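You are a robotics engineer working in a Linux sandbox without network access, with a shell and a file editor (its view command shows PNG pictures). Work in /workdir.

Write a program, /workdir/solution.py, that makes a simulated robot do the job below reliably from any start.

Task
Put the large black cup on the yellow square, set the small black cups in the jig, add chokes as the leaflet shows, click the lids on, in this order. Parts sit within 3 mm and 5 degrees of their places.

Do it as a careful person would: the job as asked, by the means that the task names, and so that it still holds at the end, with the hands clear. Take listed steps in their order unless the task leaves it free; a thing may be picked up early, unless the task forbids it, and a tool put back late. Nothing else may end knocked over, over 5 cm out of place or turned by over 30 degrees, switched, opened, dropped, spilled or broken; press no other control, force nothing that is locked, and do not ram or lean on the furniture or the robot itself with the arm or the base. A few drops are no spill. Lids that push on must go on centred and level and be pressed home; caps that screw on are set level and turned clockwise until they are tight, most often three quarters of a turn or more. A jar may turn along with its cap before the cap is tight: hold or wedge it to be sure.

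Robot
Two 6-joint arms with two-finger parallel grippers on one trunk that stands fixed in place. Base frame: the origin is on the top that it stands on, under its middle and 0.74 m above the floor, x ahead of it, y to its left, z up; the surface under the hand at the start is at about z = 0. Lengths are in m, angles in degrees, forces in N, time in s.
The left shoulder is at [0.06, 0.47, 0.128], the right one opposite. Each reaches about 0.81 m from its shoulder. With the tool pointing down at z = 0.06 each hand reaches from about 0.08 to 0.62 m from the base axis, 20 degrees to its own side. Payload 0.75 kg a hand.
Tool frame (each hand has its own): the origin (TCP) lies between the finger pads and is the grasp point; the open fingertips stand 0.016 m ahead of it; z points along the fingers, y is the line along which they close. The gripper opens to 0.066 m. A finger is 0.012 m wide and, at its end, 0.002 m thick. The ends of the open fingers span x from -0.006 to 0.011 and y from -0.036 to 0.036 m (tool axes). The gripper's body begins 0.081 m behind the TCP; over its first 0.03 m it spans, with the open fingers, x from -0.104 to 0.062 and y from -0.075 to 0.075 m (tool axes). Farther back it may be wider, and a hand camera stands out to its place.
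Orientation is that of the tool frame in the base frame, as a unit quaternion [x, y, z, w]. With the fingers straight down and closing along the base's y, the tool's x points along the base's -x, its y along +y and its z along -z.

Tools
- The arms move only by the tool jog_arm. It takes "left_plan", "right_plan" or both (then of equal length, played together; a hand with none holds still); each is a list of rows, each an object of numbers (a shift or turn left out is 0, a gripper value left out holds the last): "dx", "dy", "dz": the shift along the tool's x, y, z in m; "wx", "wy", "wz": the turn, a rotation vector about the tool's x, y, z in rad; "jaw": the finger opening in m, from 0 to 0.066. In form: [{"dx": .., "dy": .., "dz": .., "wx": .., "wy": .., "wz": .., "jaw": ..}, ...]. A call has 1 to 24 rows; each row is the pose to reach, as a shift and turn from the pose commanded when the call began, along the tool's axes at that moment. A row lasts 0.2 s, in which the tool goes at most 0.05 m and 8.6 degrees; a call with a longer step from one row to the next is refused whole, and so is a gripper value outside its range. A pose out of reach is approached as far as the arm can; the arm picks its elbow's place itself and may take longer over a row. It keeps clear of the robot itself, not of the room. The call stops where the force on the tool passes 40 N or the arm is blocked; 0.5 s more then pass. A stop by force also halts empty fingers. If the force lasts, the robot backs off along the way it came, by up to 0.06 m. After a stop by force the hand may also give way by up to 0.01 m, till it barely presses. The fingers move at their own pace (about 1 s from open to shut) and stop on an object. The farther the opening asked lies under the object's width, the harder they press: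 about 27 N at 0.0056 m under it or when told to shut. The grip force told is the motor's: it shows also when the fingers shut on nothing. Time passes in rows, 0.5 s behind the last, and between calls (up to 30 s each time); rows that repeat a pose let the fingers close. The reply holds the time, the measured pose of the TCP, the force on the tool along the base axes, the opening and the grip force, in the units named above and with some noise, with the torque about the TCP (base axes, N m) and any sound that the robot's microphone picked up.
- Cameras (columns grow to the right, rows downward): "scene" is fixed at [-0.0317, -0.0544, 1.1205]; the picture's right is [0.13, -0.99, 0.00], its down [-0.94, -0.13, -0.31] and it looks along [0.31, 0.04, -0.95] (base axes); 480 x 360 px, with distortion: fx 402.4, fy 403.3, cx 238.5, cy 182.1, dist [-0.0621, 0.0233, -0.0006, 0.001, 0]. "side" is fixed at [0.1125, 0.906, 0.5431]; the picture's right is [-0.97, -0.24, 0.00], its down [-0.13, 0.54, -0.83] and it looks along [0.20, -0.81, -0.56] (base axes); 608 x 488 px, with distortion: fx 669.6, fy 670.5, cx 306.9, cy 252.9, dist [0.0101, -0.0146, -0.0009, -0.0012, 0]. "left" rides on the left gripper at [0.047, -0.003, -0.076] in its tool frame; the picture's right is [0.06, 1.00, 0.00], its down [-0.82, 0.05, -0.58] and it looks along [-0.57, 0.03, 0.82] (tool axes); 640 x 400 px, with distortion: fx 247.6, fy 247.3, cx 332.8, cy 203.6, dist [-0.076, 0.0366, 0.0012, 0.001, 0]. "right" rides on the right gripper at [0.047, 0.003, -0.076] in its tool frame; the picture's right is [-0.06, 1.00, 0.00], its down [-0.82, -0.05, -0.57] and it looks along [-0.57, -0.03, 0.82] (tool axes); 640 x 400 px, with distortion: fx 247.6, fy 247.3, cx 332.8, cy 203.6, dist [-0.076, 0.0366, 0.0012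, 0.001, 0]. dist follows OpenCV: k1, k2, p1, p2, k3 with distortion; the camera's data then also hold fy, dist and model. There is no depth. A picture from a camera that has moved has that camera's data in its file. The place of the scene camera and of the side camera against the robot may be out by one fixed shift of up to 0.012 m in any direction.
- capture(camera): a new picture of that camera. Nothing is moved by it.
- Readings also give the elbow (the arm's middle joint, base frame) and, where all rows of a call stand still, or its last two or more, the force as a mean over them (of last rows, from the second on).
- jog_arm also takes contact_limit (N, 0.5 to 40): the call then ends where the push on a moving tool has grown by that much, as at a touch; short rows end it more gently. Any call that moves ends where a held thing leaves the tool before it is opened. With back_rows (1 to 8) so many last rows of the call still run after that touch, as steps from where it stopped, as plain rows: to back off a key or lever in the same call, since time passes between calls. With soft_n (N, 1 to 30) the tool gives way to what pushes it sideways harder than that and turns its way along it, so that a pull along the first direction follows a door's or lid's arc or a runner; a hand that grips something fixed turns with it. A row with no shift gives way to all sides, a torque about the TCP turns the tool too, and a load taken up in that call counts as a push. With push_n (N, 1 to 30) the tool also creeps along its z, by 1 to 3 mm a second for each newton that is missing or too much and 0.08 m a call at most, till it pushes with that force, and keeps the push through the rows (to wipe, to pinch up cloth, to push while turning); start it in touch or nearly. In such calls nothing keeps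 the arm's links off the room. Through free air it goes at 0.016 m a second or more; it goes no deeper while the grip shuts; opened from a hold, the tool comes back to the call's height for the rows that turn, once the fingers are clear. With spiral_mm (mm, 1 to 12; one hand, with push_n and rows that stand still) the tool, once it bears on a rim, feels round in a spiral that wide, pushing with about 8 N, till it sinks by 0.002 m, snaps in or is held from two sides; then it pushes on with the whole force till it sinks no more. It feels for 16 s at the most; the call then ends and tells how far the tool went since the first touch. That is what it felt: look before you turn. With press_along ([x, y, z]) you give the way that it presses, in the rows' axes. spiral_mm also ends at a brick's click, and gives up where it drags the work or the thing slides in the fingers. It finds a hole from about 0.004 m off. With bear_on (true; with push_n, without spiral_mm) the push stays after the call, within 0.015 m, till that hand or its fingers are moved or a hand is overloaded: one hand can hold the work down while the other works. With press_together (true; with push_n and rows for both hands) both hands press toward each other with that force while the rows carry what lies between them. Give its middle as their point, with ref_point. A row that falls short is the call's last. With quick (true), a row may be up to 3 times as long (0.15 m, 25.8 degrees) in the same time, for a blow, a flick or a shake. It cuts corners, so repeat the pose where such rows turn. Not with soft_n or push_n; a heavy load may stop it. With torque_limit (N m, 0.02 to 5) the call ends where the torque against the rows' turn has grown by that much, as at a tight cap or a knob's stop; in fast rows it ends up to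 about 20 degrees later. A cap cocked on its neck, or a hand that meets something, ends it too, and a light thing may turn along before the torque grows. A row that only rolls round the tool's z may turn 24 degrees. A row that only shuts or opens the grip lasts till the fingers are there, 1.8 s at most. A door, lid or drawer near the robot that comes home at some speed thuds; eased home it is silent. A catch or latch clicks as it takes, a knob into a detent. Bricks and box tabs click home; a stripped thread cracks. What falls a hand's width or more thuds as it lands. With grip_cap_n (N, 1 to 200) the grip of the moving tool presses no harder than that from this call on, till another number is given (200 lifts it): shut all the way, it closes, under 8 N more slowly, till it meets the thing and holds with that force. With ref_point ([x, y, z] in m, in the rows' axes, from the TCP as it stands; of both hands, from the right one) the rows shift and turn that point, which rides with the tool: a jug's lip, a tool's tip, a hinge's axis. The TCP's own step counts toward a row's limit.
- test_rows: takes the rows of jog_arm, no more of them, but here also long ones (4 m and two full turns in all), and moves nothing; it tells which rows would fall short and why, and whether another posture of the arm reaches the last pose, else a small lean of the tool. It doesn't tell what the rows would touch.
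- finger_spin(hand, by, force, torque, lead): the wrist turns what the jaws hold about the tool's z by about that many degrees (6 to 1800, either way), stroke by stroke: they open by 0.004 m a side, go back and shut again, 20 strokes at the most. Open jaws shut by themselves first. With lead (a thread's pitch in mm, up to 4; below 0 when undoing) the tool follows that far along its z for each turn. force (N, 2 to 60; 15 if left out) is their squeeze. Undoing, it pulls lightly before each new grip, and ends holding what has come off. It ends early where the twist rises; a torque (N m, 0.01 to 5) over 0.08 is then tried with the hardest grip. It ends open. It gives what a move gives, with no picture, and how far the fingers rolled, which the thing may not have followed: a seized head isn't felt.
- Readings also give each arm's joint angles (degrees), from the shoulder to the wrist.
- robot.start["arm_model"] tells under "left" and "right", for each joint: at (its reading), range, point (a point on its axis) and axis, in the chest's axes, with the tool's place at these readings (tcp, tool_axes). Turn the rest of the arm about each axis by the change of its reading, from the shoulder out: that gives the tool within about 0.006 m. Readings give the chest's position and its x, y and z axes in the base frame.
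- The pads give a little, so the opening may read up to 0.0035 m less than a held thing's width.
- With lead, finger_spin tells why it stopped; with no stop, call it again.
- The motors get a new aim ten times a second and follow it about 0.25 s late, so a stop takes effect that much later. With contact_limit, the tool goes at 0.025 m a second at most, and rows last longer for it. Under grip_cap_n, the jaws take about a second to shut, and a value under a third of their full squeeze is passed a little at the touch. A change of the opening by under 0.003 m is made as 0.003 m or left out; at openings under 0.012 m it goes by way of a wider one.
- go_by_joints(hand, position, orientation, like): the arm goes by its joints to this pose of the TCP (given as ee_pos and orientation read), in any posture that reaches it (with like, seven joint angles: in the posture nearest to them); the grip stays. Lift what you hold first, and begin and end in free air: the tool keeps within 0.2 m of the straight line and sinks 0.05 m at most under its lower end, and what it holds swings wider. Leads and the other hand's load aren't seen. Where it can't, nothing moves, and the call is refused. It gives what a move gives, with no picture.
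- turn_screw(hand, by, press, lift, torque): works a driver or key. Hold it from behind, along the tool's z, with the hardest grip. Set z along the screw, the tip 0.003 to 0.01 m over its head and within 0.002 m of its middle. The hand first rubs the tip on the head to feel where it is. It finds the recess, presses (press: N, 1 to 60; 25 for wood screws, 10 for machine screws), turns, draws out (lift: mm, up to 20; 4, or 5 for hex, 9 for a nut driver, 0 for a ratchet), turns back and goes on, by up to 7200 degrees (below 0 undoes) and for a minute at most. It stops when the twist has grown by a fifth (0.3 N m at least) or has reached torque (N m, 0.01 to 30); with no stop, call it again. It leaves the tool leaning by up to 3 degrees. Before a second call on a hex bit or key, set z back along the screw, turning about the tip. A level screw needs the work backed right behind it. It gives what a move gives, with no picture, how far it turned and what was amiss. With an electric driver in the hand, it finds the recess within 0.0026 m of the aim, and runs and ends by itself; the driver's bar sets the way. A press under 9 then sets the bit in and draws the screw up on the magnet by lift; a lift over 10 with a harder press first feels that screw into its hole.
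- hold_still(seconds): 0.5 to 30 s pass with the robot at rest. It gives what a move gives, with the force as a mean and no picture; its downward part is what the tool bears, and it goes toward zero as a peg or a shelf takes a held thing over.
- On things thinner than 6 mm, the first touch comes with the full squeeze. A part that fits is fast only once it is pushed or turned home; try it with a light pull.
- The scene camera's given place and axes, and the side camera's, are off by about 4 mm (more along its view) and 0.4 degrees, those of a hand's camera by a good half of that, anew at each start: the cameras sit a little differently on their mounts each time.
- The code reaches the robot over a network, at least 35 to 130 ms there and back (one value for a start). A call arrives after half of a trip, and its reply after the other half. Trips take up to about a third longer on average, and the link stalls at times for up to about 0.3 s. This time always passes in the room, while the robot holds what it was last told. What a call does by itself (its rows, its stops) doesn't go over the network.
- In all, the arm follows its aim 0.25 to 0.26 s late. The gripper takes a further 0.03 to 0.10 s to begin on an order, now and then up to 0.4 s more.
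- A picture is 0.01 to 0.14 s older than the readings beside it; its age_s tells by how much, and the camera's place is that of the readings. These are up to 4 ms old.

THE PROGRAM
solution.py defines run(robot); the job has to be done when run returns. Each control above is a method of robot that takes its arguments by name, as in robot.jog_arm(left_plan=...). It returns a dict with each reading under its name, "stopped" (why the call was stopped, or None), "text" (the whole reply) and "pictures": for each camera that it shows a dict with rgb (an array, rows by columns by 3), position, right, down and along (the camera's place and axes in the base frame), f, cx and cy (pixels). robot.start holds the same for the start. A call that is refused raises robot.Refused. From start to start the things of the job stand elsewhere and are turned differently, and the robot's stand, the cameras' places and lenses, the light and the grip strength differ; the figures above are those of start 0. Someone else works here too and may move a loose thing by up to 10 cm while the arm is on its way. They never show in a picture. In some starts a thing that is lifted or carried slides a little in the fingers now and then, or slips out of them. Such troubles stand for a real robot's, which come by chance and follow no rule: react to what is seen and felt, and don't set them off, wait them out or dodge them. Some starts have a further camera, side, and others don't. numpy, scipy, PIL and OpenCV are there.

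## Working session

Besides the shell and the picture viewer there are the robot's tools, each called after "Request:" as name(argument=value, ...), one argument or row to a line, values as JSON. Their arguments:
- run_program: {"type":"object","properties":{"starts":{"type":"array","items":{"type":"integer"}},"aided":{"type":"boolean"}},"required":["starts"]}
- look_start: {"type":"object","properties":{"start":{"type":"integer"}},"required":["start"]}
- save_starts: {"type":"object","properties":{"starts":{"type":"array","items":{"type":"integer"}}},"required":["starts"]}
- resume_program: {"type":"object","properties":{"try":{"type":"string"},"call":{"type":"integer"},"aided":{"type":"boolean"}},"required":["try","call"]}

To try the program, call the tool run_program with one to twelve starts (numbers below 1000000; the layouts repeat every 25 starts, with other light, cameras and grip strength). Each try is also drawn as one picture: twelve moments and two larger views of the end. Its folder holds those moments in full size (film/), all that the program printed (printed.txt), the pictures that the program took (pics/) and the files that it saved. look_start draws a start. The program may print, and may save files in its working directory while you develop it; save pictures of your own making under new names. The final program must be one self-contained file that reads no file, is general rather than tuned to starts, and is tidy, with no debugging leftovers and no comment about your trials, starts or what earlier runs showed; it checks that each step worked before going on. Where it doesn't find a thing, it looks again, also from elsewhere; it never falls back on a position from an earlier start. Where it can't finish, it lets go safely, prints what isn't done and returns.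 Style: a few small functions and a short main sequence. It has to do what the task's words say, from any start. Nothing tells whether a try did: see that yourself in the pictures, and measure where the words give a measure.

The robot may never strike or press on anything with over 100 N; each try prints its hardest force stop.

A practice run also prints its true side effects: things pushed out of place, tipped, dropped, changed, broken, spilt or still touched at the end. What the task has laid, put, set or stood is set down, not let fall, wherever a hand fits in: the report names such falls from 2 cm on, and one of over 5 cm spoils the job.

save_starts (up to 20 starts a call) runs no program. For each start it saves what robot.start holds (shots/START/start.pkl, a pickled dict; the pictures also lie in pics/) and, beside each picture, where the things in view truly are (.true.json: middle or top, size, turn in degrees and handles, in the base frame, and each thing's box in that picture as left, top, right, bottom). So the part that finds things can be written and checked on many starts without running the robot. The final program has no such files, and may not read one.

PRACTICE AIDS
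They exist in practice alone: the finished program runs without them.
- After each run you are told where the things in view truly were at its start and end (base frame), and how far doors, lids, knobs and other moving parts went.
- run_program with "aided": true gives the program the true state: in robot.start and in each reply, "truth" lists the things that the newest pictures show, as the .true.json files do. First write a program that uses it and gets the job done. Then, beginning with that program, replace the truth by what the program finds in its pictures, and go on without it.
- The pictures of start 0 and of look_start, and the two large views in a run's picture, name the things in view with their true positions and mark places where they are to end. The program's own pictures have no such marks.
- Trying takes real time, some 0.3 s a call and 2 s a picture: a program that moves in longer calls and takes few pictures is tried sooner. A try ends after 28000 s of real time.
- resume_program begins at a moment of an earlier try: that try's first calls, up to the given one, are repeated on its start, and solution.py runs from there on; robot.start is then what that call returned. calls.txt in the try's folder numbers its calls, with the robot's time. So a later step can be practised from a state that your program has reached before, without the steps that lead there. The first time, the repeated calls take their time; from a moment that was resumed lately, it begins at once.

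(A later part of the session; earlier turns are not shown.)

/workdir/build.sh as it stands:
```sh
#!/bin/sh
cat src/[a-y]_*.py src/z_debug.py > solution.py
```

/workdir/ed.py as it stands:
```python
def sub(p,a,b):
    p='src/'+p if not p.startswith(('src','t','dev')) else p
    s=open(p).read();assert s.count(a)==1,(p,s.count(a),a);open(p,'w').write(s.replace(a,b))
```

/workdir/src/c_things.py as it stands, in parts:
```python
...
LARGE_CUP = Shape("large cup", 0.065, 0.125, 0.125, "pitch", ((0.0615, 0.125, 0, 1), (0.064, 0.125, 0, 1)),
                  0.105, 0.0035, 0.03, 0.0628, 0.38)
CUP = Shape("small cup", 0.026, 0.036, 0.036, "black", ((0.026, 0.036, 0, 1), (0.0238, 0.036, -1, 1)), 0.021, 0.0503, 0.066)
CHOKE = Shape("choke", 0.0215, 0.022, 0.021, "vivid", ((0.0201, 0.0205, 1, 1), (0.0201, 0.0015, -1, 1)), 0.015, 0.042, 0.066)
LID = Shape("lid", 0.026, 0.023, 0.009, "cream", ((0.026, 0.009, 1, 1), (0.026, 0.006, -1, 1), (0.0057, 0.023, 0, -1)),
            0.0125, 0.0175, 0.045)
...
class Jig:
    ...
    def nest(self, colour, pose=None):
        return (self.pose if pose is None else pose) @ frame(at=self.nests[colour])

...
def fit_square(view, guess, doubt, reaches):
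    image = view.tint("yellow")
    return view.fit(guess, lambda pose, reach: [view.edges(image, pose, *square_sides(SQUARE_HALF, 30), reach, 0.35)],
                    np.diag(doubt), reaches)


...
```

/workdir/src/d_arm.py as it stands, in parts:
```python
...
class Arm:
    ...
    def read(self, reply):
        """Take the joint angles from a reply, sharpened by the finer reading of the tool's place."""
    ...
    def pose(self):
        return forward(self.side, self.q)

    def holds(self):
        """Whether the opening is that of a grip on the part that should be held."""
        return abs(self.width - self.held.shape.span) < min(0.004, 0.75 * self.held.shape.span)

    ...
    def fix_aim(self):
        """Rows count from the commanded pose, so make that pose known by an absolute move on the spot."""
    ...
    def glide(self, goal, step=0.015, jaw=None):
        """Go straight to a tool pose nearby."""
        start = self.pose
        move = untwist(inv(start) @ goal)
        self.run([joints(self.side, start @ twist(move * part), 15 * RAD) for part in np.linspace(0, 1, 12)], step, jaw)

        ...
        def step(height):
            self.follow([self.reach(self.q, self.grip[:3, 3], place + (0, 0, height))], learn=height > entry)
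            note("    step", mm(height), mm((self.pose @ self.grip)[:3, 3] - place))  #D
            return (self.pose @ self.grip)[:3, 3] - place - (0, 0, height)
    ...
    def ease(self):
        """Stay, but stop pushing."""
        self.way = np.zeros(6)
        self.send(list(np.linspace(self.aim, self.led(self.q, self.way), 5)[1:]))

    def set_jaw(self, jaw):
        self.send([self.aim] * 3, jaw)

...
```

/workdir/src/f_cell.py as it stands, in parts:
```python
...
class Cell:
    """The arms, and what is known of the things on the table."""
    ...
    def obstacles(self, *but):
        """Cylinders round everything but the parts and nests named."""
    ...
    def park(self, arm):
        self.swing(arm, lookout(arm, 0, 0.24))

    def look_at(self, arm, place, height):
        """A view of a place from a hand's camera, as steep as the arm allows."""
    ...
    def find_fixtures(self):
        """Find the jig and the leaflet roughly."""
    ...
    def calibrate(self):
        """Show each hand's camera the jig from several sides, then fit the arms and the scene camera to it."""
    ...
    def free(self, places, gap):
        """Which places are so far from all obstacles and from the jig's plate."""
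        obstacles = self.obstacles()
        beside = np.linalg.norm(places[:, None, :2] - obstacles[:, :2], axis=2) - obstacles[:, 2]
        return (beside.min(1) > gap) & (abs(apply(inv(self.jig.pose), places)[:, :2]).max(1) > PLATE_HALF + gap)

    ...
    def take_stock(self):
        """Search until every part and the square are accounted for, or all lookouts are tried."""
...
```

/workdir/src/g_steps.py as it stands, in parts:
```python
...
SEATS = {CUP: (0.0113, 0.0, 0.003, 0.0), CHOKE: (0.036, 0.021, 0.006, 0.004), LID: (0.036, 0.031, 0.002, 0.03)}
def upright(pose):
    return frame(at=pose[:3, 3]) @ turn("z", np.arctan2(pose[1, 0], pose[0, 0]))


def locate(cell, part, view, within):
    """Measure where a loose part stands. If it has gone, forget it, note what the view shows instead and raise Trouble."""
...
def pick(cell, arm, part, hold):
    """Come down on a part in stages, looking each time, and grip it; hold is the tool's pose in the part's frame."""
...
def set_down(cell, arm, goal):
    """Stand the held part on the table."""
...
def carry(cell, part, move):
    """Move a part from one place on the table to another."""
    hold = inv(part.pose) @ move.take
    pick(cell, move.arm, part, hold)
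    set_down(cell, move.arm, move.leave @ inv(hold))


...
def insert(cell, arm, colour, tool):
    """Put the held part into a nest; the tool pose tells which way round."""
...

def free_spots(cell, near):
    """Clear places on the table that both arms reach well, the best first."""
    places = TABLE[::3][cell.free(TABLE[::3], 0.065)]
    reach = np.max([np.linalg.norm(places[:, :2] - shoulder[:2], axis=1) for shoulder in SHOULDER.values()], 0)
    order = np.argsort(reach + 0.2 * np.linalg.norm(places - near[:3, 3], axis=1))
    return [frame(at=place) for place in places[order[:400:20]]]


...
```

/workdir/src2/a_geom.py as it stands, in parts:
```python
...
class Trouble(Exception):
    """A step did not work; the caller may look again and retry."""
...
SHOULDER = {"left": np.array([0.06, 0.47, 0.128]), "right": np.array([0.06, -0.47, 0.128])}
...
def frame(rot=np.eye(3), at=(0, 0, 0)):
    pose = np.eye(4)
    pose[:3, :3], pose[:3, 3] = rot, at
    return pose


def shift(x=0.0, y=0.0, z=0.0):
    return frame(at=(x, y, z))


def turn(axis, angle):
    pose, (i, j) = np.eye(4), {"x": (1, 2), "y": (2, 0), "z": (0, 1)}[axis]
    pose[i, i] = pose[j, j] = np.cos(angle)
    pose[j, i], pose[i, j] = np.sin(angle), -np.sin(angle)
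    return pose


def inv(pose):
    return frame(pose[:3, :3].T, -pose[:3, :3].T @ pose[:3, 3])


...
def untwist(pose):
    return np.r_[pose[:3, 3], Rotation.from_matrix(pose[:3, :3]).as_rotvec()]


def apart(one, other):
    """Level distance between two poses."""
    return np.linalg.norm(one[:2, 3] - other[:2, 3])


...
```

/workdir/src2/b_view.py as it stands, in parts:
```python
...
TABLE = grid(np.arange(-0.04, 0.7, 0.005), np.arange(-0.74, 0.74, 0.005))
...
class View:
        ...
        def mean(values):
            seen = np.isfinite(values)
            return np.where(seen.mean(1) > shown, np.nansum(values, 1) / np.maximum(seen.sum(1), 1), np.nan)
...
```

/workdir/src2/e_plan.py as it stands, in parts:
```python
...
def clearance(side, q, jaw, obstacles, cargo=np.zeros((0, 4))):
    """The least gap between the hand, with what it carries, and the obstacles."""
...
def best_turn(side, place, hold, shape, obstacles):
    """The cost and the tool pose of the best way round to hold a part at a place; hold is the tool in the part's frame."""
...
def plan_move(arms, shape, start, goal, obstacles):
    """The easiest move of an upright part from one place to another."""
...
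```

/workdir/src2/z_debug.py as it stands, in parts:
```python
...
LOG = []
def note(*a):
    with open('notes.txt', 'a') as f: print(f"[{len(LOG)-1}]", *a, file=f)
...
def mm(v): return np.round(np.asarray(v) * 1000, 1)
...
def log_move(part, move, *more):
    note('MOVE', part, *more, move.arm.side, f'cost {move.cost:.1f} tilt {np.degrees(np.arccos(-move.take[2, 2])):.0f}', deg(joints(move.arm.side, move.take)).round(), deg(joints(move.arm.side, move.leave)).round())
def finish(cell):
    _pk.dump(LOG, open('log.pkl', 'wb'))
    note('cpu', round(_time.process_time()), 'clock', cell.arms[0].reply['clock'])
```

```bash
cd /workdir; for s in 3 8; do grep -E "cup off|TROUB|MOVE|step 7.0" runs/020_start$s/notes.txt | sed -E 's/ +/ /g' | cut -c1-150 | head -44; echo; done
```

```text
[40] large cup off [-243.4 -222.9]
[40] MOVE large cup right cost 12.2 tilt 55 [ 40. 65. 29. 20. 33. -24.] [ 54. 46. 64. -51. 92. 117.]
[58] step 7.0 [0.6 0.7 7.4]
[69] large cup off [ 5.8 10.2]
[69] MOVE large cup right cost 0.0 tilt 0 [44. 21. 86. 0. 72. -6.] [44. 23. 84. 0. 73. -6.]
[87] step 7.0 [ 0.6 -1.1 6.7]
[97] large cup off [ 0.7 -0.1] landed [-0.8 0.1] [ 4. -62.8]
[112] step 7.0 [0.6 0.2 6.6]
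[122] large cup off [-0.6 -0.4] landed [-0.5 0.4] [ 4. -62.8]
[140] step 7.0 [-0.3 0.7 6.4]
[150] large cup off [0.6 1. ] landed [-1.2 -0.6] [ 4. -62.8]
[168] step 7.0 [ 0. -0. 6.2]
[178] large cup off [0.3 1.3] landed [-1.4 -1.6] [ 4. -62.8]
[193] step 7.0 [1.2 1.6 7.5]
[203] large cup off [1.5 0.4] landed [-2.8 -1.1] [ 4. -62.8]
[222] step 7.0 [-0. 1.6 8.4]
[232] large cup off [-0.6 -2.4] landed [-1.2 1. ] [ 4. -62.8]
[250] step 7.0 [0.3 0.9 7.4]
[261] large cup off [-1.1 -1.3] landed [-0.7 1.4] [ 4. -62.8]

[43] large cup off [-212.4 -219. ]
[43] MOVE large cup right cost 3.3 tilt 30 [ 34. 50. 46. 17. 58. -35.] [ 31. -3. 120. 6. 33. -11.]
[61] step 7.0 [ 0.5 -1.8 5.7]
[71] large cup off [-5.2 -1.1]
[71] MOVE large cup right cost 0.0 tilt 0 [12. 14. 96. -0. 70. 5.] [12. 13. 98. -0. 70. 5.]
[89] step 7.0 [0.1 0.4 7. ]
[98] large cup off [0.2 0.1] landed [-0.1 0.6] [ 4. 62.8]
[116] step 7.0 [2.3 0. 8.2]
[125] large cup off [ 0.8 -1.4] landed [-1. 1.5] [ 4. 62.8]
[141] step 7.0 [1. 0.6 7.7]
[151] large cup off [1.3 0.6] landed [-2. 0.5] [ 4. 62.8]
[169] step 7.0 [2.3 0.2 8.6]
[179] large cup off [-1.6 1.1] landed [-0.3 -0.7] [ 4. 62.8]
[197] step 7.0 [ 3.3 -0.3 7. ]
[207] large cup off [-1.8 -0.2] landed [1.5 0.4] [ 4. 62.8]
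[225] step 7.0 [-1.5 0. 7.3]
[235] large cup off [ 1.3 -0.5] landed [-0.7 0.2] [ 4. 62.8]
[253] step 7.0 [1.2 0. 6.8]
[263] large cup off [-1.6 0.4] landed [1.3 0.1] [ 4. 62.8]
```

```bash
cd /workdir; python - <<'EOF'
from ed import sub
s=open('src/g_steps.py').read()
a=s.index('def free_spots(')
s=s[:a]+'''def free_spots(cell, shape, near):
    """Clear places on the table that both arms reach well, the best first."""
    places = TABLE[::3][cell.free(TABLE[::3], shape.radius + 0.04)]
    reach = np.max([np.linalg.norm(places[:, :2] - shoulder[:2], axis=1) for shoulder in SHOULDER.values()], 0)
    order = np.argsort(reach + 0.2 * np.linalg.norm(places - near[:3, 3], axis=1))
    return [frame(at=place) for place in places[order[:400:20]]]


def relay(cell, part, move, goal, obstacles):
    """Where a move is hard, bring the part to a clear place from which it is easier; tells whether it did."""
    for spot in free_spots(cell, part.shape, part.pose) if move.cost > HARD else ():
        first = plan_move(cell.arms, part.shape, part.pose, spot, obstacles)
        if first.cost + 4 < move.cost and first.cost + plan_move(cell.arms, part.shape, spot, goal, obstacles).cost + 4 < move.cost:
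            log_move(part, first, "RELAY")  #D
            carry(cell, part, first)
            return True
    if move.arm is None:
        raise Trouble(f"the {part} is out of reach")
    return False


def recover(cell):
    """Put back what a hand still holds, and open and lift empty hands."""
    for arm in cell.arms:
        if arm.held and arm.holds():
            spots = free_spots(cell, arm.held.shape, arm.pose)
            cost, tool = min((best_turn(arm.side, spot, inv(arm.grip), arm.held.shape, cell.obstacles()) for spot in spots),
                             key=lambda option: option[0])
            if tool is None:
                raise Trouble(f"there is no room for the {arm.held}")
            set_down(cell, arm, upright(tool @ arm.grip))
        elif arm.held or arm.pose[2, 3] < 0.15:
            arm.held = None
            arm.ease()
            arm.set_jaw(0.066)
            arm.glide(shift(z=0.05) @ arm.pose)


# ---------------------------------------------------------------- the job

HARD = 9        # the cost above which a move may be better made in two


def measure_large_cup(cell, arm, cup):
    """The way from the large cup to the middle of the square; both from one picture, once they are close."""
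    view = cell.look_at(arm, cell.square, 0.36)
    square, edges = fit_square(view, cell.square, (0.01, 0.01, 0.002, 0.003, 0.003, 0.1), (12, 8, 5, 3, 2))
    LOG[-1]["square"] = square  #D
    note("  square", len(edges[0]), mm(square[:3, 3]))  #D
    if len(edges[0]) < 30:
        cell.square = None
        raise Trouble("the yellow square is not where it seemed")
    cell.square = frame(at=(*square[:2, 3], 0)) @ turn("z", untwist(square)[5])
    if apart(cup.pose, square) > 0.04:
        view = cell.look_at(arm, cup.pose @ shift(z=LARGE_CUP.height), 0.22)
    locate(cell, cup, view, 0.04)
    note("large cup off", mm((square - cup.pose)[:2, 3]))  #D
    return (square - cup.pose)[:2, 3]


def place_large_cup(cell, tolerance):
    """One go at the large cup; true once it stands in the middle of the square.

    It hangs askew from its rim, so it is set down anew by one and the same grip, allowing for how far off it landed.
    """
    cup = next((part for part in cell.loose if part.shape is LARGE_CUP), None)
    if cup is None or cell.square is None:
        raise Trouble("the large cup or its square is not to be seen")
    arm = min(cell.arms, key=lambda arm: np.linalg.norm(SHOULDER[arm.side] - cell.square[:3, 3]))
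    way = measure_large_cup(cell, arm, cup)
    move = plan_move([arm], LARGE_CUP, cup.pose, cell.square, cell.obstacles(cup))
    if np.linalg.norm(way) > 0.04 or move.arm is None:
        if not relay(cell, cup, move, cell.square, cell.obstacles(cup)):
            log_move(cup, move)  #D
            carry(cell, cup, move)
        return False
    hold, goal = inv(cup.pose) @ move.take, cup.pose
    for go in range(5):
        if np.linalg.norm(way) < tolerance + 0.0002 * go:
            return True
        goal = shift(*way * (1 if go < 2 else 0.6)) @ goal
        pick(cell, arm, cup, hold)
        set_down(cell, arm, goal)
        way = measure_large_cup(cell, arm, cup)
    return False


def fill_nest(cell, shape, colour):
    """One go at the next part for a nest; true once it is in."""
    parts = [part for part in cell.loose if part.shape is shape and part.colour in ("", colour)]
    if not parts:
        raise Trouble(f"no {shape.name} for the {colour} nest is to be seen")
    goal = cell.jig.nest(colour) @ shift(z=SEATS[shape][1])
    move, part = min(((plan_move(cell.arms, shape, part.pose, goal, cell.obstacles(part, colour)), part) for part in parts),
                     key=lambda option: option[0].cost)
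    if relay(cell, part, move, goal, cell.obstacles(part, colour)):
        return False
    log_move(part, move, colour)  #D
    pick(cell, move.arm, part, inv(part.pose) @ move.take)
    insert(cell, move.arm, colour, move.leave)
    return True


def persist(cell, step, *details):
    """Repeat a step, looking round again after trouble, until it tells that it is done."""
    trouble = Trouble("a part does not come to rest in its place")
    for _ in range(8):
        try:
            recover(cell)
            cell.take_stock()
            if step(cell, *details):
                return
        except (Trouble, cell.robot.Refused) as why:
            trouble = why
            note("TROUBLE", why)  #D
    raise trouble


def hardest_first(cell, shape):
    """The nests, those farthest from the parts of this shape first."""
    places = [part.pose[:3, 3] for part in cell.loose if part.shape is shape] or [np.zeros(3)]
    return sorted(cell.jig.nests, key=lambda colour: -apart(cell.jig.nest(colour), frame(at=np.mean(places, 0))))


def run(robot):
    cell = Cell(robot)
    try:
        for arm in cell.arms:
            arm.fix_aim()
            cell.park(arm)
        cell.find_fixtures()
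        cell.calibrate()
        persist(cell, place_large_cup, 0.0014)
        for shape in (CUP, CHOKE, LID):
            for colour in hardest_first(cell, shape):
                persist(cell, fill_nest, shape, colour)
        persist(cell, place_large_cup, 0.003)
        for arm in cell.arms:
            cell.park(arm)
    except Trouble as why:
        print("Not done:", why)
    finally:  #D
        finish(cell)  #D
'''
open('src/g_steps.py','w').write(s)
sub('g_steps.py','''        elif arm.held or arm.pose[2, 3] < 0.15:''','''        elif arm.held or cell.troubled and arm.pose[2, 3] < 0.15:''')
sub('g_steps.py','''        elif arm.held or cell.troubled and arm.pose[2, 3] < 0.15:''','''        elif arm.held or clearance(arm.side, arm.q, arm.width, cell.obstacles()) < 0.004 or arm.pose[2, 3] < 0.05:''')
EOF
./build.sh; python -c "import solution"; cat > ev.sh <<'EOF'
#!/bin/sh
# summary of runs
for d in runs/$1_*; do echo "== $d: $(tail -1 $d/notes.txt) | cupoff $(grep 'cup off' $d/notes.txt | sed -E 's/.*off//; s/ +/ /g' | tr -d '\n') | snaps $(grep 'press.*snap' $d/notes.txt | awk '{print $3}' | tr '\n' ' ')"
grep -E "TROUBLE|SLID|SHORT|RELAY|refused" $d/notes.txt | sed -E 's/ +/ /g' | cut -c1-170 | head -${2:-8}; grep heard $d/notes.txt | grep -v snap | head -4; done
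EOF
chmod +x ev.sh
```

```text
(no output)
```

Request:
run_program(
  starts=[7,8,11,12,14,15,16,17],
  aided=true,
)

```text
start 7: the program ran to its end; ended at 615 s after 455 calls; force stops 0; side effects: none; picture: runs/021_start7/film.png
truly, at the start (base frame, m): large black cup middle [0.519, -0.081, 0.063], turned 61.0 degrees; yellow square top [0.396, -0.28, 0.0], turned -90.0 degrees; small black cup middle [0.216, 0.328, 0.018], turned -30.0 degrees; red choke middle [0.314, 0.253, 0.011], turned -86.0 degrees; small black cup middle [0.42, 0.257, 0.018], turned 33.0 degrees; blue choke middle [0.115, 0.283, 0.011], turned 101.0 degrees; small black cup middle [0.305, 0.34, 0.018], turned -103.0 degrees; yellow choke middle [0.435, 0.399, 0.011], turned -19.0 degrees; small black cup middle [0.213, -0.12, 0.018], turned -76.0 degrees; green choke middle [0.429, 0.079, 0.011], turned 63.0 degrees; cream lid middle [0.126, 0.03, 0.012], turned -93.0 degrees; cream lid middle [0.167, -0.304, 0.012], turned -10.0 degrees; cream lid middle [0.265, -0.337, 0.012], turned -179.0 degrees; cream lid middle [0.317, -0.123, 0.012], turned 149.0 degrees; masking tape middle [0.606, -0.37, 0.013], turned -90.0 degrees; leaflet middle [0.606, 0.335, 0.133], turned -96.0 degrees
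truly, at the end (base frame, m): large black cup middle [0.395, -0.28, 0.063], turned 5.0 degrees; yellow square top [0.396, -0.28, 0.0], turned -90.0 degrees; small black cup middle [0.341, 0.004, 0.026], turned -46.0 degrees; red choke middle [0.341, 0.094, 0.023], turned -96.0 degrees; small black cup middle [0.341, 0.095, 0.026], turned 10.0 degrees; blue choke middle [0.341, 0.004, 0.023], turned 113.0 degrees; small black cup middle [0.251, 0.005, 0.026], turned -143.0 degrees; yellow choke middle [0.252, 0.094, 0.023], turned -79.0 degrees; small black cup middle [0.251, 0.094, 0.026], turned -73.0 degrees; green choke middle [0.251, 0.004, 0.023], turned 40.0 degrees; cream lid middle [0.341, 0.095, 0.05], turned -35.0 degrees; cream lid middle [0.251, 0.094, 0.05], turned 5.0 degrees; cream lid middle [0.251, 0.005, 0.05], turned 6.0 degrees; cream lid middle [0.341, 0.004, 0.05], turned 155.0 degrees; leaflet middle [0.606, 0.335, 0.133], turned -96.0 degrees; masking tape middle [0.606, -0.37, 0.013], turned -90.0 degrees

start 8: the program ran to its end; ended at 635 s after 482 calls; force stops 0; side effects: none; picture: runs/021_start8/film.png
truly, at the start (base frame, m): large black cup middle [0.606, -0.11, 0.063], turned -110.0 degrees; yellow square top [0.396, -0.33, 0.0], turned -90.0 degrees; small black cup middle [0.376, 0.373, 0.018], turned 68.0 degrees; red choke middle [0.414, 0.232, 0.011], turned -94.0 degrees; small black cup middle [0.127, 0.212, 0.018], turned 82.0 degrees; blue choke middle [0.232, 0.172, 0.011], turned -161.0 degrees; small black cup middle [0.33, 0.18, 0.018], turned -78.0 degrees; yellow choke middle [0.293, 0.281, 0.011], turned -118.0 degrees; small black cup middle [0.077, 0.118, 0.018], turned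 8.0 degrees; green choke middle [0.246, 0.532, 0.011], turned 9.0 degrees; cream lid middle [0.251, -0.171, 0.012], turned 44.0 degrees; cream lid middle [0.422, 0.159, 0.012], turned 77.0 degrees; cream lid middle [0.209, -0.287, 0.012], turned 18.0 degrees; cream lid middle [0.366, -0.152, 0.012], turned 101.0 degrees; leaflet middle [0.571, 0.23, 0.133], turned -89.0 degrees
truly, at the end (base frame, m): large black cup middle [0.396, -0.329, 0.063], turned -110.0 degrees; yellow square top [0.396, -0.33, 0.0], turned -90.0 degrees; small black cup middle [0.341, -0.045, 0.026], turned 23.0 degrees; red choke middle [0.341, 0.045, 0.023], turned -100.0 degrees; small black cup middle [0.251, -0.045, 0.026], turned 84.0 degrees; blue choke middle [0.341, -0.044, 0.023], turned -169.0 degrees; small black cup middle [0.252, 0.045, 0.026], turned -97.0 degrees; yellow choke middle [0.252, 0.045, 0.023], turned -144.0 degrees; small black cup middle [0.341, 0.045, 0.026], turned 39.0 degrees; green choke middle [0.252, -0.045, 0.023], turned -83.0 degrees; cream lid middle [0.251, -0.045, 0.05], turned 52.0 degrees; cream lid middle [0.252, 0.045, 0.05], turned 52.0 degrees; cream lid middle [0.341, 0.045, 0.05], turned 28.0 degrees; cream lid middle [0.341, -0.045, 0.05], turned 111.0 degrees; masking tape middle [0.606, -0.42, 0.013], turned -90.0 degrees; leaflet middle [0.571, 0.23, 0.133], turned -89.0 degrees

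start 11: the program ran to its end; ended at 789 s after 600 calls; force stops 0; side effects: none; picture: runs/021_start11/film.png
truly, at the start (base frame, m): large black cup middle [0.489, -0.028, 0.063], turned -95.0 degrees; yellow square top [0.396, -0.33, 0.0], turned -90.0 degrees; small black cup middle [0.198, 0.194, 0.018], turned -110.0 degrees; red choke middle [0.105, 0.098, 0.011], turned 156.0 degrees; small black cup middle [0.386, 0.518, 0.018], turned 174.0 degrees; blue choke middle [0.439, 0.35, 0.011], turned 165.0 degrees; small black cup middle [0.255, 0.292, 0.018], turned -135.0 degrees; yellow choke middle [0.434, 0.121, 0.011], turned -22.0 degrees; small black cup middle [0.317, 0.198, 0.018], turned -15.0 degrees; green choke middle [0.109, 0.21, 0.011], turned 169.0 degrees; cream lid middle [0.231, -0.352, 0.012], turned 39.0 degrees; cream lid middle [0.374, -0.211, 0.012], turned 43.0 degrees; cream lid middle [0.074, -0.167, 0.012], turned -83.0 degrees; cream lid middle [0.12, -0.018, 0.012], turned 3.0 degrees; leaflet middle [0.59, 0.283, 0.133], turned -91.0 degrees
truly, at the end (base frame, m): large black cup middle [0.398, -0.331, 0.063], turned -146.0 degrees; yellow square top [0.396, -0.33, 0.0], turned -90.0 degrees; small black cup middle [0.251, 0.044, 0.026], turned -118.0 degrees; red choke middle [0.342, 0.045, 0.023], turned -178.0 degrees; small black cup middle [0.341, 0.045, 0.026], turned 112.0 degrees; blue choke middle [0.342, -0.045, 0.023], turned 121.0 degrees; small black cup middle [0.252, -0.045, 0.026], turned -161.0 degrees; yellow choke middle [0.251, 0.045, 0.023], turned -47.0 degrees; small black cup middle [0.342, -0.044, 0.026], turned -31.0 degrees; green choke middle [0.251, -0.044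, 0.023], turned 179.0 degrees; cream lid middle [0.342, -0.045, 0.05], turned 32.0 degrees; cream lid middle [0.252, -0.045, 0.05], turned 54.0 degrees; cream lid middle [0.251, 0.044, 0.05], turned -100.0 degrees; cream lid middle [0.341, 0.045, 0.05], turned -7.0 degrees; leaflet middle [0.59, 0.283, 0.133], turned -91.0 degrees; masking tape middle [0.606, -0.42, 0.013], turned -90.0 degrees

start 12: the program crashed; ended at 340 s after 263 calls; force stops 0; side effects: none; picture: runs/021_start12/film.png
truly, at the start (base frame, m): large black cup middle [0.55, -0.167, 0.063], turned 154.0 degrees; yellow square top [0.396, -0.43, 0.0], turned -90.0 degrees; small black cup middle [0.148, -0.173, 0.018], turned 116.0 degrees; red choke middle [0.288, 0.152, 0.011], turned -179.0 degrees; small black cup middle [0.051, -0.101, 0.018], turned 42.0 degrees; blue choke middle [0.179, 0.374, 0.011], turned -151.0 degrees; small black cup middle [0.277, 0.302, 0.018], turned 96.0 degrees; yellow choke middle [0.242, 0.079, 0.011], turned 27.0 degrees; small black cup middle [0.388, 0.071, 0.018], turned -171.0 degrees; green choke middle [0.392, 0.191, 0.011], turned -152.0 degrees; cream lid middle [0.166, -0.26, 0.012], turned -55.0 degrees; cream lid middle [0.411, -0.277, 0.012], turned -149.0 degrees; cream lid middle [0.283, -0.44, 0.012], turned 18.0 degrees; cream lid middle [0.254, -0.338, 0.012], turned 36.0 degrees; leaflet middle [0.584, 0.224, 0.133], turned -85.0 degrees
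truly, at the end (base frame, m): large black cup middle [0.397, -0.429, 0.063], turned 68.0 degrees; yellow square top [0.396, -0.43, 0.0], turned -90.0 degrees; small black cup middle [0.341, -0.144, 0.026], turned 91.0 degrees; red choke middle [0.288, 0.152, 0.011], turned -179.0 degrees; small black cup middle [0.251, -0.144, 0.026], turned 131.0 degrees; blue choke middle [0.179, 0.374, 0.011], turned -151.0 degrees; small black cup middle [0.341, -0.055, 0.026], turned 71.0 degrees; yellow choke middle [0.242, 0.079, 0.011], turned 27.0 degrees; small black cup middle [0.251, -0.055, 0.026], turned 169.0 degrees; green choke middle [0.392, 0.191, 0.011], turned -152.0 degrees; cream lid middle [0.166, -0.26, 0.012], turned -55.0 degrees; cream lid middle [0.411, -0.277, 0.012], turned -149.0 degrees; cream lid middle [0.283, -0.44, 0.012], turned 18.0 degrees; cream lid middle [0.254, -0.338, 0.012], turned 36.0 degrees; masking tape middle [0.606, -0.52, 0.013], turned -90.0 degrees; leaflet middle [0.584, 0.224, 0.133], turned -85.0 degrees
Traceback (most recent call last):
  File "solution.py", line 1218, in run
    persist(cell, fill_nest, shape, colour)
    ~~~~~~~^^^^^^^^^^^^^^^^^^^^^^^^^^^^^^^^
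  File "solution.py", line 1198, in persist
    raise trouble
  File "solution.py", line 1193, in persist
    if step(cell, *details):
       ~~~~^^^^^^^^^^^^^^^^
  File "solution.py", line 1181, in fill_nest
    pick(cell, move.arm, part, inv(part.pose) @ move.take)
    ~~~~^^^^^^^^^^^^^^^^^^^^^^^^^^^^^^^^^^^^^^^^^^^^^^^^^^
  File "solution.py", line 970, in pick
    cell.travel(arm, shift(z=over + 0.06) @ part.pose @ hold, shape.wide)
    ~~~~~~~~~~~^^^^^^^^^^^^^^^^^^^^^^^^^^^^^^^^^^^^^^^^^^^^^^^^^^^^^^^^^^
  File "solution.py", line 811, in travel
    self.swing(arm, goal, jaw)
    ~~~~~~~~~~^^^^^^^^^^^^^^^^
  File "solution.py", line 819, in swing
    arm.run(plan_path(arm.side, arm.q, goal, max(arm.width, jaw or 0), self.obstacles(), cargo), jaw=jaw)
    ~~~~~~~^^^^^^^^^^^^^^^^^^^^^^^^^^^^^^^^^^^^^^^^^^^^^^^^^^^^^^^^^^^^^^^^^^^^^^^^^^^^^^^^^^^^^^^^^^^^^^
  File "solution.py", line 582, in run
    self.follow(np.array([np.interp(marks, rows, angles) for angles in np.transpose(path)]).T, jaw)
    ~~~~~~~~~~~^^^^^^^^^^^^^^^^^^^^^^^^^^^^^^^^^^^^^^^^^^^^^^^^^^^^^^^^^^^^^^^^^^^^^^^^^^^^^^^^^^^^
  File "solution.py", line 567, in follow
    self.send(aims[1:] + aims[-1:], jaw)
    ~~~~~~~~~^^^^^^^^^^^^^^^^^^^^^^^^^^^
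  File "solution.py", line 549, in send
    reply = self.robot.jog_arm(**{self.side + "_plan": rows})
Refused: row 1 steps farther than a row can; nothing moved

start 14: the program ran to its end; ended at 748 s after 578 calls; force stops 0; side effects: none; picture: runs/021_start14/film.png
truly, at the start (base frame, m): large black cup middle [0.513, -0.061, 0.063], turned -126.0 degrees; yellow square top [0.396, -0.33, 0.0], turned -90.0 degrees; small black cup middle [0.102, -0.037, 0.018], turned 41.0 degrees; red choke middle [0.23, 0.198, 0.011], turned 39.0 degrees; small black cup middle [0.459, 0.079, 0.018], turned 8.0 degrees; blue choke middle [0.405, 0.173, 0.011], turned -120.0 degrees; small black cup middle [0.191, 0.28, 0.018], turned -55.0 degrees; yellow choke middle [0.355, 0.533, 0.011], turned 113.0 degrees; small black cup middle [0.405, 0.276, 0.018], turned 78.0 degrees; green choke middle [0.274, 0.345, 0.011], turned 45.0 degrees; cream lid middle [0.13, -0.285, 0.012], turned -41.0 degrees; cream lid middle [0.304, -0.205, 0.012], turned 30.0 degrees; cream lid middle [0.215, -0.164, 0.012], turned 8.0 degrees; cream lid middle [0.262, -0.431, 0.012], turned 22.0 degrees; leaflet middle [0.627, 0.258, 0.133], turned -90.0 degrees; masking tape middle [0.606, -0.42, 0.013], turned -90.0 degrees
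truly, at the end (base frame, m): large black cup middle [0.397, -0.331, 0.063], turned -163.0 degrees; yellow square top [0.396, -0.33, 0.0], turned -90.0 degrees; small black cup middle [0.341, -0.046, 0.026], turned 14.0 degrees; red choke middle [0.341, 0.045, 0.023], turned 41.0 degrees; small black cup middle [0.251, 0.045, 0.026], turned -13.0 degrees; blue choke middle [0.34, -0.046, 0.023], turned -138.0 degrees; small black cup middle [0.341, 0.045, 0.026], turned -52.0 degrees; yellow choke middle [0.252, 0.045, 0.023], turned 36.0 degrees; small black cup middle [0.251, -0.046, 0.026], turned 38.0 degrees; green choke middle [0.25, -0.045, 0.023], turned 4.0 degrees; cream lid middle [0.251, 0.045, 0.05], turned -41.0 degrees; cream lid middle [0.251, -0.046, 0.05], turned 18.0 degrees; cream lid middle [0.341, -0.046, 0.05], turned 0.0 degrees; cream lid middle [0.341, 0.045, 0.05], turned 73.0 degrees; masking tape middle [0.606, -0.42, 0.013], turned -90.0 degrees; leaflet middle [0.627, 0.258, 0.133], turned -90.0 degrees

start 15: the program ran to its end; ended at 957 s after 708 calls; force stops 0; side effects: none; picture: runs/021_start15/film.png
truly, at the start (base frame, m): large black cup middle [0.588, -0.053, 0.063], turned 52.0 degrees; yellow square top [0.396, -0.33, 0.0], turned -90.0 degrees; small black cup middle [0.317, 0.316, 0.018], turned 72.0 degrees; red choke middle [0.047, 0.246, 0.011], turned 28.0 degrees; small black cup middle [0.162, -0.162, 0.018], turned 82.0 degrees; blue choke middle [0.078, 0.066, 0.011], turned 118.0 degrees; small black cup middle [0.317, 0.229, 0.018], turned -120.0 degrees; yellow choke middle [0.294, 0.455, 0.011], turned 108.0 degrees; small black cup middle [0.446, 0.223, 0.018],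 turned 141.0 degrees; green choke middle [0.366, 0.405, 0.011], turned -159.0 degrees; cream lid middle [0.179, 0.115, 0.012], turned 168.0 degrees; cream lid middle [0.404, 0.119, 0.012], turned -88.0 degrees; cream lid middle [0.273, -0.255, 0.012], turned 72.0 degrees; cream lid middle [0.295, -0.171, 0.012], turned -67.0 degrees; leaflet middle [0.61, 0.296, 0.133], turned -88.0 degrees
truly, at the end (base frame, m): large black cup middle [0.396, -0.33, 0.063], turned 34.0 degrees; yellow square top [0.396, -0.33, 0.0], turned -90.0 degrees; small black cup middle [0.251, 0.045, 0.026], turned 35.0 degrees; small black cup middle [0.252, -0.045, 0.026], turned 74.0 degrees; blue choke middle [0.34, -0.045, 0.023], turned 104.0 degrees; small black cup middle [0.342, -0.045, 0.026], turned -136.0 degrees; yellow choke middle [0.252, 0.044, 0.023], turned 42.0 degrees; small black cup middle [0.341, 0.046, 0.026], turned 125.0 degrees; green choke middle [0.251, -0.045, 0.023], turned 141.0 degrees; cream lid middle [0.341, 0.046, 0.05], turned -177.0 degrees; cream lid middle [0.251, 0.045, 0.05], turned -108.0 degrees; cream lid middle [0.252, -0.045, 0.05], turned 31.0 degrees; cream lid middle [0.342, -0.045, 0.05], turned -64.0 degrees; leaflet middle [0.61, 0.296, 0.133], turned -88.0 degrees; masking tape middle [0.606, -0.42, 0.013], turned -90.0 degrees

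start 16: the program ran to its end; ended at 656 s after 484 calls; force stops 0; side effects: none; picture: runs/021_start16/film.png
truly, at the start (base frame, m): large black cup middle [0.556, -0.179, 0.063], turned -33.0 degrees; yellow square top [0.396, -0.33, 0.0], turned -90.0 degrees; small black cup middle [0.41, 0.273, 0.018], turned -152.0 degrees; red choke middle [0.236, 0.519, 0.011], turned 2.0 degrees; small black cup middle [0.185, 0.187, 0.018], turned -160.0 degrees; blue choke middle [0.202, 0.264, 0.011], turned 8.0 degrees; small black cup middle [0.012, 0.278, 0.018], turned 125.0 degrees; yellow choke middle [0.411, 0.403, 0.011], turned 114.0 degrees; small black cup middle [0.43, 0.167, 0.018], turned -103.0 degrees; green choke middle [0.271, 0.156, 0.011], turned 3.0 degrees; cream lid middle [0.278, -0.243, 0.012], turned -85.0 degrees; cream lid middle [0.268, -0.148, 0.012], turned 83.0 degrees; cream lid middle [0.168, -0.199, 0.012], turned -164.0 degrees; cream lid middle [0.131, -0.044, 0.012], turned -42.0 degrees; leaflet middle [0.622, 0.213, 0.133], turned -93.0 degrees
truly, at the end (base frame, m): large black cup middle [0.395, -0.33, 0.063], turned -80.0 degrees; yellow square top [0.396, -0.33, 0.0], turned -90.0 degrees; small black cup middle [0.341, -0.046, 0.026], turned 177.0 degrees; red choke middle [0.343, 0.044, 0.023], turned -72.0 degrees; small black cup middle [0.342, 0.045, 0.026], turned -153.0 degrees; blue choke middle [0.341, -0.046, 0.023], turned 3.0 degrees; small black cup middle [0.251, 0.046, 0.026], turned 159.0 degrees; yellow choke middle [0.252, 0.047, 0.023], turned 59.0 degrees; small black cup middle [0.251, -0.045, 0.026], turned -133.0 degrees; green choke middle [0.251, -0.045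, 0.023], turned -12.0 degrees; cream lid middle [0.251, -0.045, 0.05], turned -111.0 degrees; cream lid middle [0.341, -0.046, 0.05], turned 82.0 degrees; cream lid middle [0.251, 0.046, 0.05], turned -163.0 degrees; cream lid middle [0.342, 0.045, 0.05], turned -18.0 degrees; masking tape middle [0.606, -0.42, 0.013], turned -90.0 degrees; leaflet middle [0.622, 0.213, 0.133], turned -93.0 degrees

start 17: the program ran to its end; ended at 649 s after 500 calls; force stops 0; side effects: none; picture: runs/021_start17/film.png
truly, at the start (base frame, m): large black cup middle [0.537, -0.093, 0.063], turned 24.0 degrees; yellow square top [0.396, -0.33, 0.0], turned -90.0 degrees; small black cup middle [0.123, 0.124, 0.018], turned 163.0 degrees; red choke middle [0.178, 0.224, 0.011], turned -71.0 degrees; small black cup middle [0.086, -0.102, 0.018], turned 23.0 degrees; blue choke middle [0.331, 0.185, 0.011], turned 170.0 degrees; small black cup middle [0.342, 0.279, 0.018], turned -36.0 degrees; yellow choke middle [0.261, 0.508, 0.011], turned 88.0 degrees; small black cup middle [0.433, 0.253, 0.018], turned -9.0 degrees; green choke middle [0.235, 0.4, 0.011], turned -179.0 degrees; cream lid middle [0.422, 0.073, 0.012], turned -41.0 degrees; cream lid middle [0.3, -0.181, 0.012], turned -1.0 degrees; cream lid middle [0.179, -0.339, 0.012], turned 62.0 degrees; cream lid middle [0.071, -0.287, 0.012], turned -95.0 degrees; leaflet middle [0.617, 0.295, 0.133], turned -90.0 degrees; masking tape middle [0.606, -0.42, 0.013], turned -90.0 degrees
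truly, at the end (base frame, m): large black cup middle [0.396, -0.331, 0.063], turned 51.0 degrees; yellow square top [0.396, -0.33, 0.0], turned -90.0 degrees; small black cup middle [0.341, 0.045, 0.026], turned -175.0 degrees; red choke middle [0.342, 0.044, 0.023], turned -62.0 degrees; small black cup middle [0.342, -0.045, 0.026], turned -3.0 degrees; blue choke middle [0.342, -0.045, 0.023], turned 160.0 degrees; small black cup middle [0.251, 0.044, 0.026], turned -67.0 degrees; yellow choke middle [0.25, 0.045, 0.023], turned 9.0 degrees; small black cup middle [0.251, -0.045, 0.026], turned -56.0 degrees; green choke middle [0.251, -0.045, 0.023], turned 131.0 degrees; cream lid middle [0.341, 0.045, 0.05], turned -49.0 degrees; cream lid middle [0.251, -0.045, 0.05], turned 14.0 degrees; cream lid middle [0.342, -0.045, 0.05], turned 70.0 degrees; cream lid middle [0.251, 0.044, 0.05], turned -114.0 degrees; leaflet middle [0.617, 0.295, 0.133], turned -90.0 degrees; masking tape middle [0.606, -0.42, 0.013], turned -90.0 degrees
```

```bash
cd /workdir; ./ev.sh 021
```

```text
== runs/021_start11: [597] cpu 25 clock 786.4 | cupoff  [ -96.1 -301.8] [-1. -1.] [1.7 0.1] [ 0.8 -2.1] [-1.3 0.7] [-1. 0.8] | snaps 18 18 18 18 
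[166] TROUBLE the small cup is not where it was
[264] TROUBLE the small cup is not where it was
[382] grip red choke [349.9 40.6 27.6] 0.79 kept 0.55 SLID [ 0.8 -2.6 -2.8] [-1.5 -0.3] | vs truth [ 8.7 -5.1 -4.4] tilt 1
[412] grip yellow choke [259.1 40.1 25. ] 0.75 kept 0.49 SLID [ 2.8 -2.4 -4. ] [-1.6 -1.8] | vs truth [ 7.9 -4.5 -5. ] tilt 0
[427] grip lid [346.9 42.9 74.6] 0.64 kept 0.22 SLID [ 0.1 -0.2 -0.8] [-2.5 -1.8] | vs truth [ 5.5 -1.6 3.1] tilt 0
[456] TROUBLE the lid does not go into the red nest
== runs/021_start12: [241] cpu 11 clock 340.2 | cupoff  [-148.5 -264.8] [ 0.5 -2.3] [-1. -0.7] | snaps 
[222] SHORT dth: 0.0639
[224] SHORT dth: 0.0639
[224] fix_aim refused it found no way there; nothing moved
[226] SHORT dth: 0.0639
[226] fix_aim refused it found no way there; nothing moved
[228] SHORT dth: 0.0639
[228] fix_aim refused it found no way there; nothing moved
[228] TROUBLE the fingers do not get to the blue choke
== runs/021_start14: [575] cpu 22 clock 744.9 | cupoff  [-117. -269.5] [-5.1 -2.2] [1.5 0.8] [-1.8 -1.1] [ 2.2 -0.6] [-0.5 0.4] [-0.4 0.4] | snaps 18 18 18 18 
[490] grip lid [253.5 44.9 79. ] 0.82 kept 0.20 SLID [ 1.1 -0.8 1.7] [ 1.4 -0.6] | vs truth [0.4 0.6 1.5] tilt 0
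== runs/021_start15: [705] cpu 26 clock 953.7 | cupoff  [-192. -278.9] [-5.4 -2.5] [-2.7 -2.1] [-28.6 -72.8] [ 1.4 -0.8] [ 0.5 -2.1] [-4.9 0.7] [2.2 1.1] [0.4 0.2] [0.6 0.4] | snaps 18 18 18 18 
[105] TROUBLE the large cup is not where it was
[316] TROUBLE the small cup does not go into the blue nest
[321] grip small cup [-40.4 131.2 5.6] 0.75 kept 0.05 SLID [ 0.2 -0.2 -5.5] [-0.5 -0.5] | vs truth [ 0.8 -2.2 -2.4] tilt 3
== runs/021_start16: [481] cpu 20 clock 653.1 | cupoff  [-158.4 -152.2] [-4.7 -1.5] [1.1 0.2] [1.2 0.2] | snaps 18 18 18 18 
[278] grip green choke [254.8 -47.6 24.6] 0.65 kept 0.44 SLID [ 1.9 -2.9 -2.8] [-1.4 -1. ] | vs truth [ 3.7 -3.3 -4.4] tilt 0
[346] grip yellow choke [255.1 41.1 24.3] 0.84 kept 0.54 SLID [ 4. -0.8 -4.2] [-0.5 -2.4] | vs truth [ 2.9 -3.4 -5.7] tilt 0
[394] grip lid [251.4 46.4 78.6] 0.80 kept 0.24 SLID [-0.8 0.3 2.7] [ 1.9 -0.6] | vs truth [ 0.3 -0. 2.1] tilt 1
== runs/021_start17: [497] cpu 21 clock 645.9 | cupoff  [-141.9 -236.2] [-2.4 0.3] [0.3 0.6] [0.5 0.8] | snaps 18 18 18 18 
== runs/021_start7: [452] cpu 20 clock 611.8 | cupoff  [-125.6 -198. ] [ 0.9 -0.5] [ 0.9 -0.4] | snaps 18 18 18 18 
[77] grip small cup [351.6 5.5 45.9] 0.94 kept 0.17 SLID [ 0.7 -0.5 -6.6] [-0.5 -0.5] | vs truth [ 9.5 1.8 -0.1] tilt 1
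[312] grip red choke [350.1 94.5 27.3] 0.80 kept 0.58 SLID [ 2. -1.7 -2.6] [-1. -1.2] | vs truth [ 9. -0.2 -3.7] tilt 0
== runs/021_start8: [479] cpu 20 clock 631.9 | cupoff  [-212.3 -219. ] [-1.9 -1.8] [-0.5 -0.9] [-0.5 -0.8] | snaps 18 24 18 18 
[110] grip small cup [336.6 -46.9 53.4] 0.97 kept 0.69 SLID [-2.3 0.6 1.3] [-0.3 -0.9] | vs truth [-2.6 -2.6 0.4] tilt 1
[231] grip green choke [246.4 -46.1 76.1] 0.68 kept 0.25 SLID [-1.4 -0.9 -0.2] [-1.2 2.8] | vs truth [-2.4 -1.5 -0.9] tilt 1
[233] grip green choke [246.7 -44.7 45.4] 0.67 kept 0.30 SLID [-1.2 -0.5 -1.4] [-1.8 4.7] | vs truth [-3. -2.4 -0.6] tilt 2
[454] grip lid [338.3 -46.2 76.6] 0.57 kept 0.31 SLID [0.7 0.6 0.9] [ 1.7 -1.4] | vs truth [-3. -2.6 1.1] tilt 0
```

```bash
cd /workdir; sed -n '/^\[218\]/,$p' runs/021_start12/notes.txt | sed -E 's/ +/ /g' | cut -c1-330 | head -50; grep -n "MOVE" runs/021_start12/notes.txt | tail -9 | sed -E 's/ +/ /g'
```

```text
154:[191] MOVE small cup yellow left cost 0.2 tilt 8 [-51. 42. 71. 0. 59. -0.] [-71. 51. 54. -0. 67. -0.]
179:[220] MOVE blue choke blue left cost 8.0 tilt 35 [ -67. 7. 134. 19. 70. -159.] [-66. 57. 46. 0. 42. -0.]
216:[228] MOVE blue choke blue left cost 7.2 tilt 35 [ -69. 8. 134. 19. 70. -159.] [-66. 57. 46. 0. 42. -0.]
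246:[235] MOVE blue choke blue left cost 8.1 tilt 35 [-14. 8. 134. -19. 70. 159.] [-66. 57. 46. 0. 42. -0.]
256:[236] MOVE blue choke blue left cost 8.1 tilt 35 [-14. 8. 134. -19. 70. 159.] [-66. 57. 46. 0. 42. -0.]
266:[237] MOVE blue choke blue left cost 8.1 tilt 35 [-14. 8. 134. -19. 70. 159.] [-66. 57. 46. 0. 42. -0.]
276:[238] MOVE blue choke blue left cost 8.1 tilt 35 [-14. 8. 134. -19. 70. 159.] [-66. 57. 46. 0. 42. -0.]
286:[239] MOVE blue choke blue left cost 8.1 tilt 35 [-14. 8. 134. -19. 70. 159.] [-66. 57. 46. 0. 42. -0.]
296:[240] MOVE blue choke blue left cost 8.1 tilt 35 [-14. 8. 134. -19. 70. 159.] [-66. 57. 46. 0. 42. -0.]
```

```bash
cd /workdir; sed -n '/^\[27[0-9]\].*MOVE/,/^\[335\]/p' runs/021_start15/notes.txt | sed -E 's/ +/ /g' | cut -c1-170 | head -70; grep -n "red choke" runs/021_start15/notes.txt | tail -5 | sed -E 's/ +/ /g' | cut -c1-200
```

```text
[279] MOVE small cup blue left cost 0.8 tilt 15 [-32. 30. 93. -0. 42. -0.] [-61. 52. 52. 0. 61. -0.]
[283] locate small cup [445.1 226.9 2.2] 0.99 | vs truth [-1. 3.9 2.2] tilt 0
[285] locate small cup [444.9 226.9 3.1] 0.97 | vs truth [-1.1 3.9 3.1] tilt 0
[287] locate small cup [444.9 227.2 3.1] 0.91 | vs truth [-1.2 4.2 3.1] tilt 0
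[287] pre [-0.9 0.1 -0.6]
[289] first small cup [445.2 228. 3. ] 0.87 [0.3 0.2 0.3] in tool [10.5 0.3 37.9] | vs truth [-0.7 4. 3. ] tilt 0
[292] grip small cup [344.6 -42.8 51.2] 0.95 kept 0.95 [ 0.3 -0.1 -0.3] [-0. -0.2] | vs truth [2.6 2.2 0.2] tilt 0
[292] jig 71 [0. 0. 0.2]
[292] line up [ 1. -0.7 42.5]
[294] grip small cup [343.3 -41.6 26.8] 0.95 kept 0.95 [ 0.3 -0.1 -0.3] [-0. -0.2] | vs truth [2.2 2.6 0.8] tilt 1
[294] jig 84 [-0.1 -0.1 0.4]
[294] line up [-0.2 0.6 17.9]
[296] step 17.3 [ 0.1 -0.6 18.6]
[297] step 14.3 [ 0.1 0.2 18.9]
[298] step 11.3 [ 0.6 -1. 15.3]
[299] step 8.8 [ 0.4 -0.5 11.6]
[300] step 6.3 [ 1.1 -1.4 10.2]
[301] step 3.8 [ 1. -1.5 9.5]
[302] grip small cup [344.5 -43.7 18.4] 0.97 kept 0.95 [ 0.3 -0.2 -0.3] [-0. -0.2] | vs truth [2.4 2.6 0.4] tilt 2
[302] down [ 1.6 -0.8 9.5] [-0.8 -0.9]
[305] grip small cup [342.2 -41.1 48.5] 0.95 kept 0.95 [ 0.3 -0.2 -0.3] [-0.1 -0.2] | vs truth [2.2 2.8 0.5] tilt 1
[305] jig 82 [ 0.1 -0.1 0.5]
[305] line up [-1.5 1. 39.5]
[307] grip small cup [344.6 -42.3 30.5] 0.97 kept 0.95 [ 0.3 -0.1 -0.3] [-0. -0.2] | vs truth [2.3 2. 0.5] tilt 1
[307] jig 80 [-0.2 -0.3 0.4]
[307] line up [ 1.2 0. 21.6]
[309] step 17.3 [ 0.3 -0.9 20.2]
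[310] step 14.3 [ 0.3 0. 16. ]
[311] step 11.3 [ 0.1 0.7 11.6]
[312] step 8.8 [ 1.1 -0.7 12. ]
[313] step 6.3 [ 0.9 -0.6 9. ]
[314] step 3.8 [ 0.7 -0.5 8.8]
[315] grip small cup [344. -42.8 17.7] 0.97 kept 0.97 [ 0.3 -0.1 -0.3] [-0. -0.2] | vs truth [2.9 2.3 0.7] tilt 1
[315] down [ 0.8 -0.1 8.8] [-0.3 -0.7]
[316] TROUBLE the small cup does not go into the blue nest
[319] grip small cup [-39.9 132.8 27.8] 0.87 kept 0.89 [ 0.5 -0.2 -0.5] [-0.2 -0.4] | vs truth [-0. -2.4 -2.2] tilt 0
[319] line up [ 0.1 2.8 27.8]
[321] grip small cup [-40.4 131.2 5.6] 0.75 kept 0.05 SLID [ 0.2 -0.2 -5.5] [-0.5 -0.5] | vs truth [ 0.8 -2.2 -2.4] tilt 3
[321] line up [-0.4 1.2 5.6]
[323] grip small cup [-41.2 128.7 14. ] 0.77 kept 0.77 [ 0.1 -0.1 -0.1] [-0.1 -0.1] | vs truth [ 0. -2.8 -3. ] tilt 3
[323] line up [-1.2 -1.3 14. ]
[325] step 8.0 [0.8 1.2 6.9]
[326] step 5.0 [1.3 1.4 3.6]
[327] step 5.0 [-0.8 -1.5 6.9]
[328] step 5.0 [ 0.6 -0.5 4. ]
[329] step 5.0 [-0.9 -0.9 7.1]
[330] step 2.0 [-0.1 -0.8 0.8]
[331] step -0.5 [ 0.6 0.1 -2.1]
[332] step -3.0 [ 0.6 -0.4 -2.5]
[333] step -5.5 [ 0.2 -1.2 -2.5]
[334] step -8.0 [-0.1 -2.3 -2.8]
[337] MOVE small cup blue left cost 0.8 tilt 15 [-43. 13. 117. 0. 35. -0.] [-61. 52. 52. 0. 61. -0.]
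[340] locate small cup [315.5 231.7 1.2] 0.98 | vs truth [-1.5 2.7 1.2] tilt 0
[342] locate small cup [315.6 231.7 1.6] 0.98 | vs truth [-1.4 2.7 1.6] tilt 0
[344] locate small cup [315.8 231.9 1.9] 0.88 | vs truth [-1.3 2.8 1.9] tilt 0
[344] pre [-0.4 0.2 0.8]
[346] first small cup [315.4 231.4 1.6] 0.88 [0.8 0.1 0.8] in tool [ 9.5 0.2 36.1] | vs truth [-0.6 2.4 1.6] tilt 0
[349] grip small cup [344.4 -39. 52.8] 0.98 kept 0.97 [ 0.2 0. -0.1] [ 0.2 -0.4] | vs truth [ 2.4 2. -0.2] tilt 0
[349] jig 84 [ 0.1 -0. 0.2]
[349] line up [ 0.7 3.1 44.2]
[351] grip small cup [344.9 -40. 30. ] 0.98 kept 0.98 [ 0.2 -0. -0.1] [ 0.2 -0.4] | vs truth [2.7 2.3 0. ] tilt 1
[351] jig 87 [ 0. -0.1 0.4]
[351] line up [ 1.4 2.1 21.2]
[353] step 17.3 [-1.3 -1.5 20.6]
[354] step 14.3 [ 0.8 -0. 15. ]
[355] step 14.3 [-1.5 0.7 12.2]
[356] step 14.3 [-1.4 0.5 12.4]
[357] step 14.3 [-1.1 0.2 13. ]
[358] step 11.3 [ 1.1 -1.8 13.2]
[359] step 8.8 [0.9 0.1 9.6]
406:[508] first red choke [ 46.2 244.4 -1.8] 0.82 [ 0.1 -0.6 0.1] in tool [ 3.6 0.3 30.2] | vs truth [-0.8 -1.6 -1.8] tilt 0
407:[512] grip red choke [342.5 48.8 76.4] 0.84 kept 0.82 [ 0.1 0.4 -0.4] [ 1.5 -0.1] | vs truth [1.4 1.8 0.4] tilt 0
410:[514] grip red choke [343. 49. 51.6] 0.90 kept 0.80 [ 0.2 0.3 -0.5] [ 1.3 -0.1] | vs truth [0.8 2.2 0.6] tilt 1
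426:[529] grip red choke [343. 46.3 30.5] 0.82 kept 0.80 [ 0. 0.4 -0.1] [ 1. -0.1] | vs truth [1. 2.4 0.5] tilt 0
429:[533] seated red choke [343.4 46.8 10.5] 0.75 [ 1.1 -0.9 -2.5] [-0.4 0.4] | vs truth [ 1.4 1.9 -1.5] tilt 0
```

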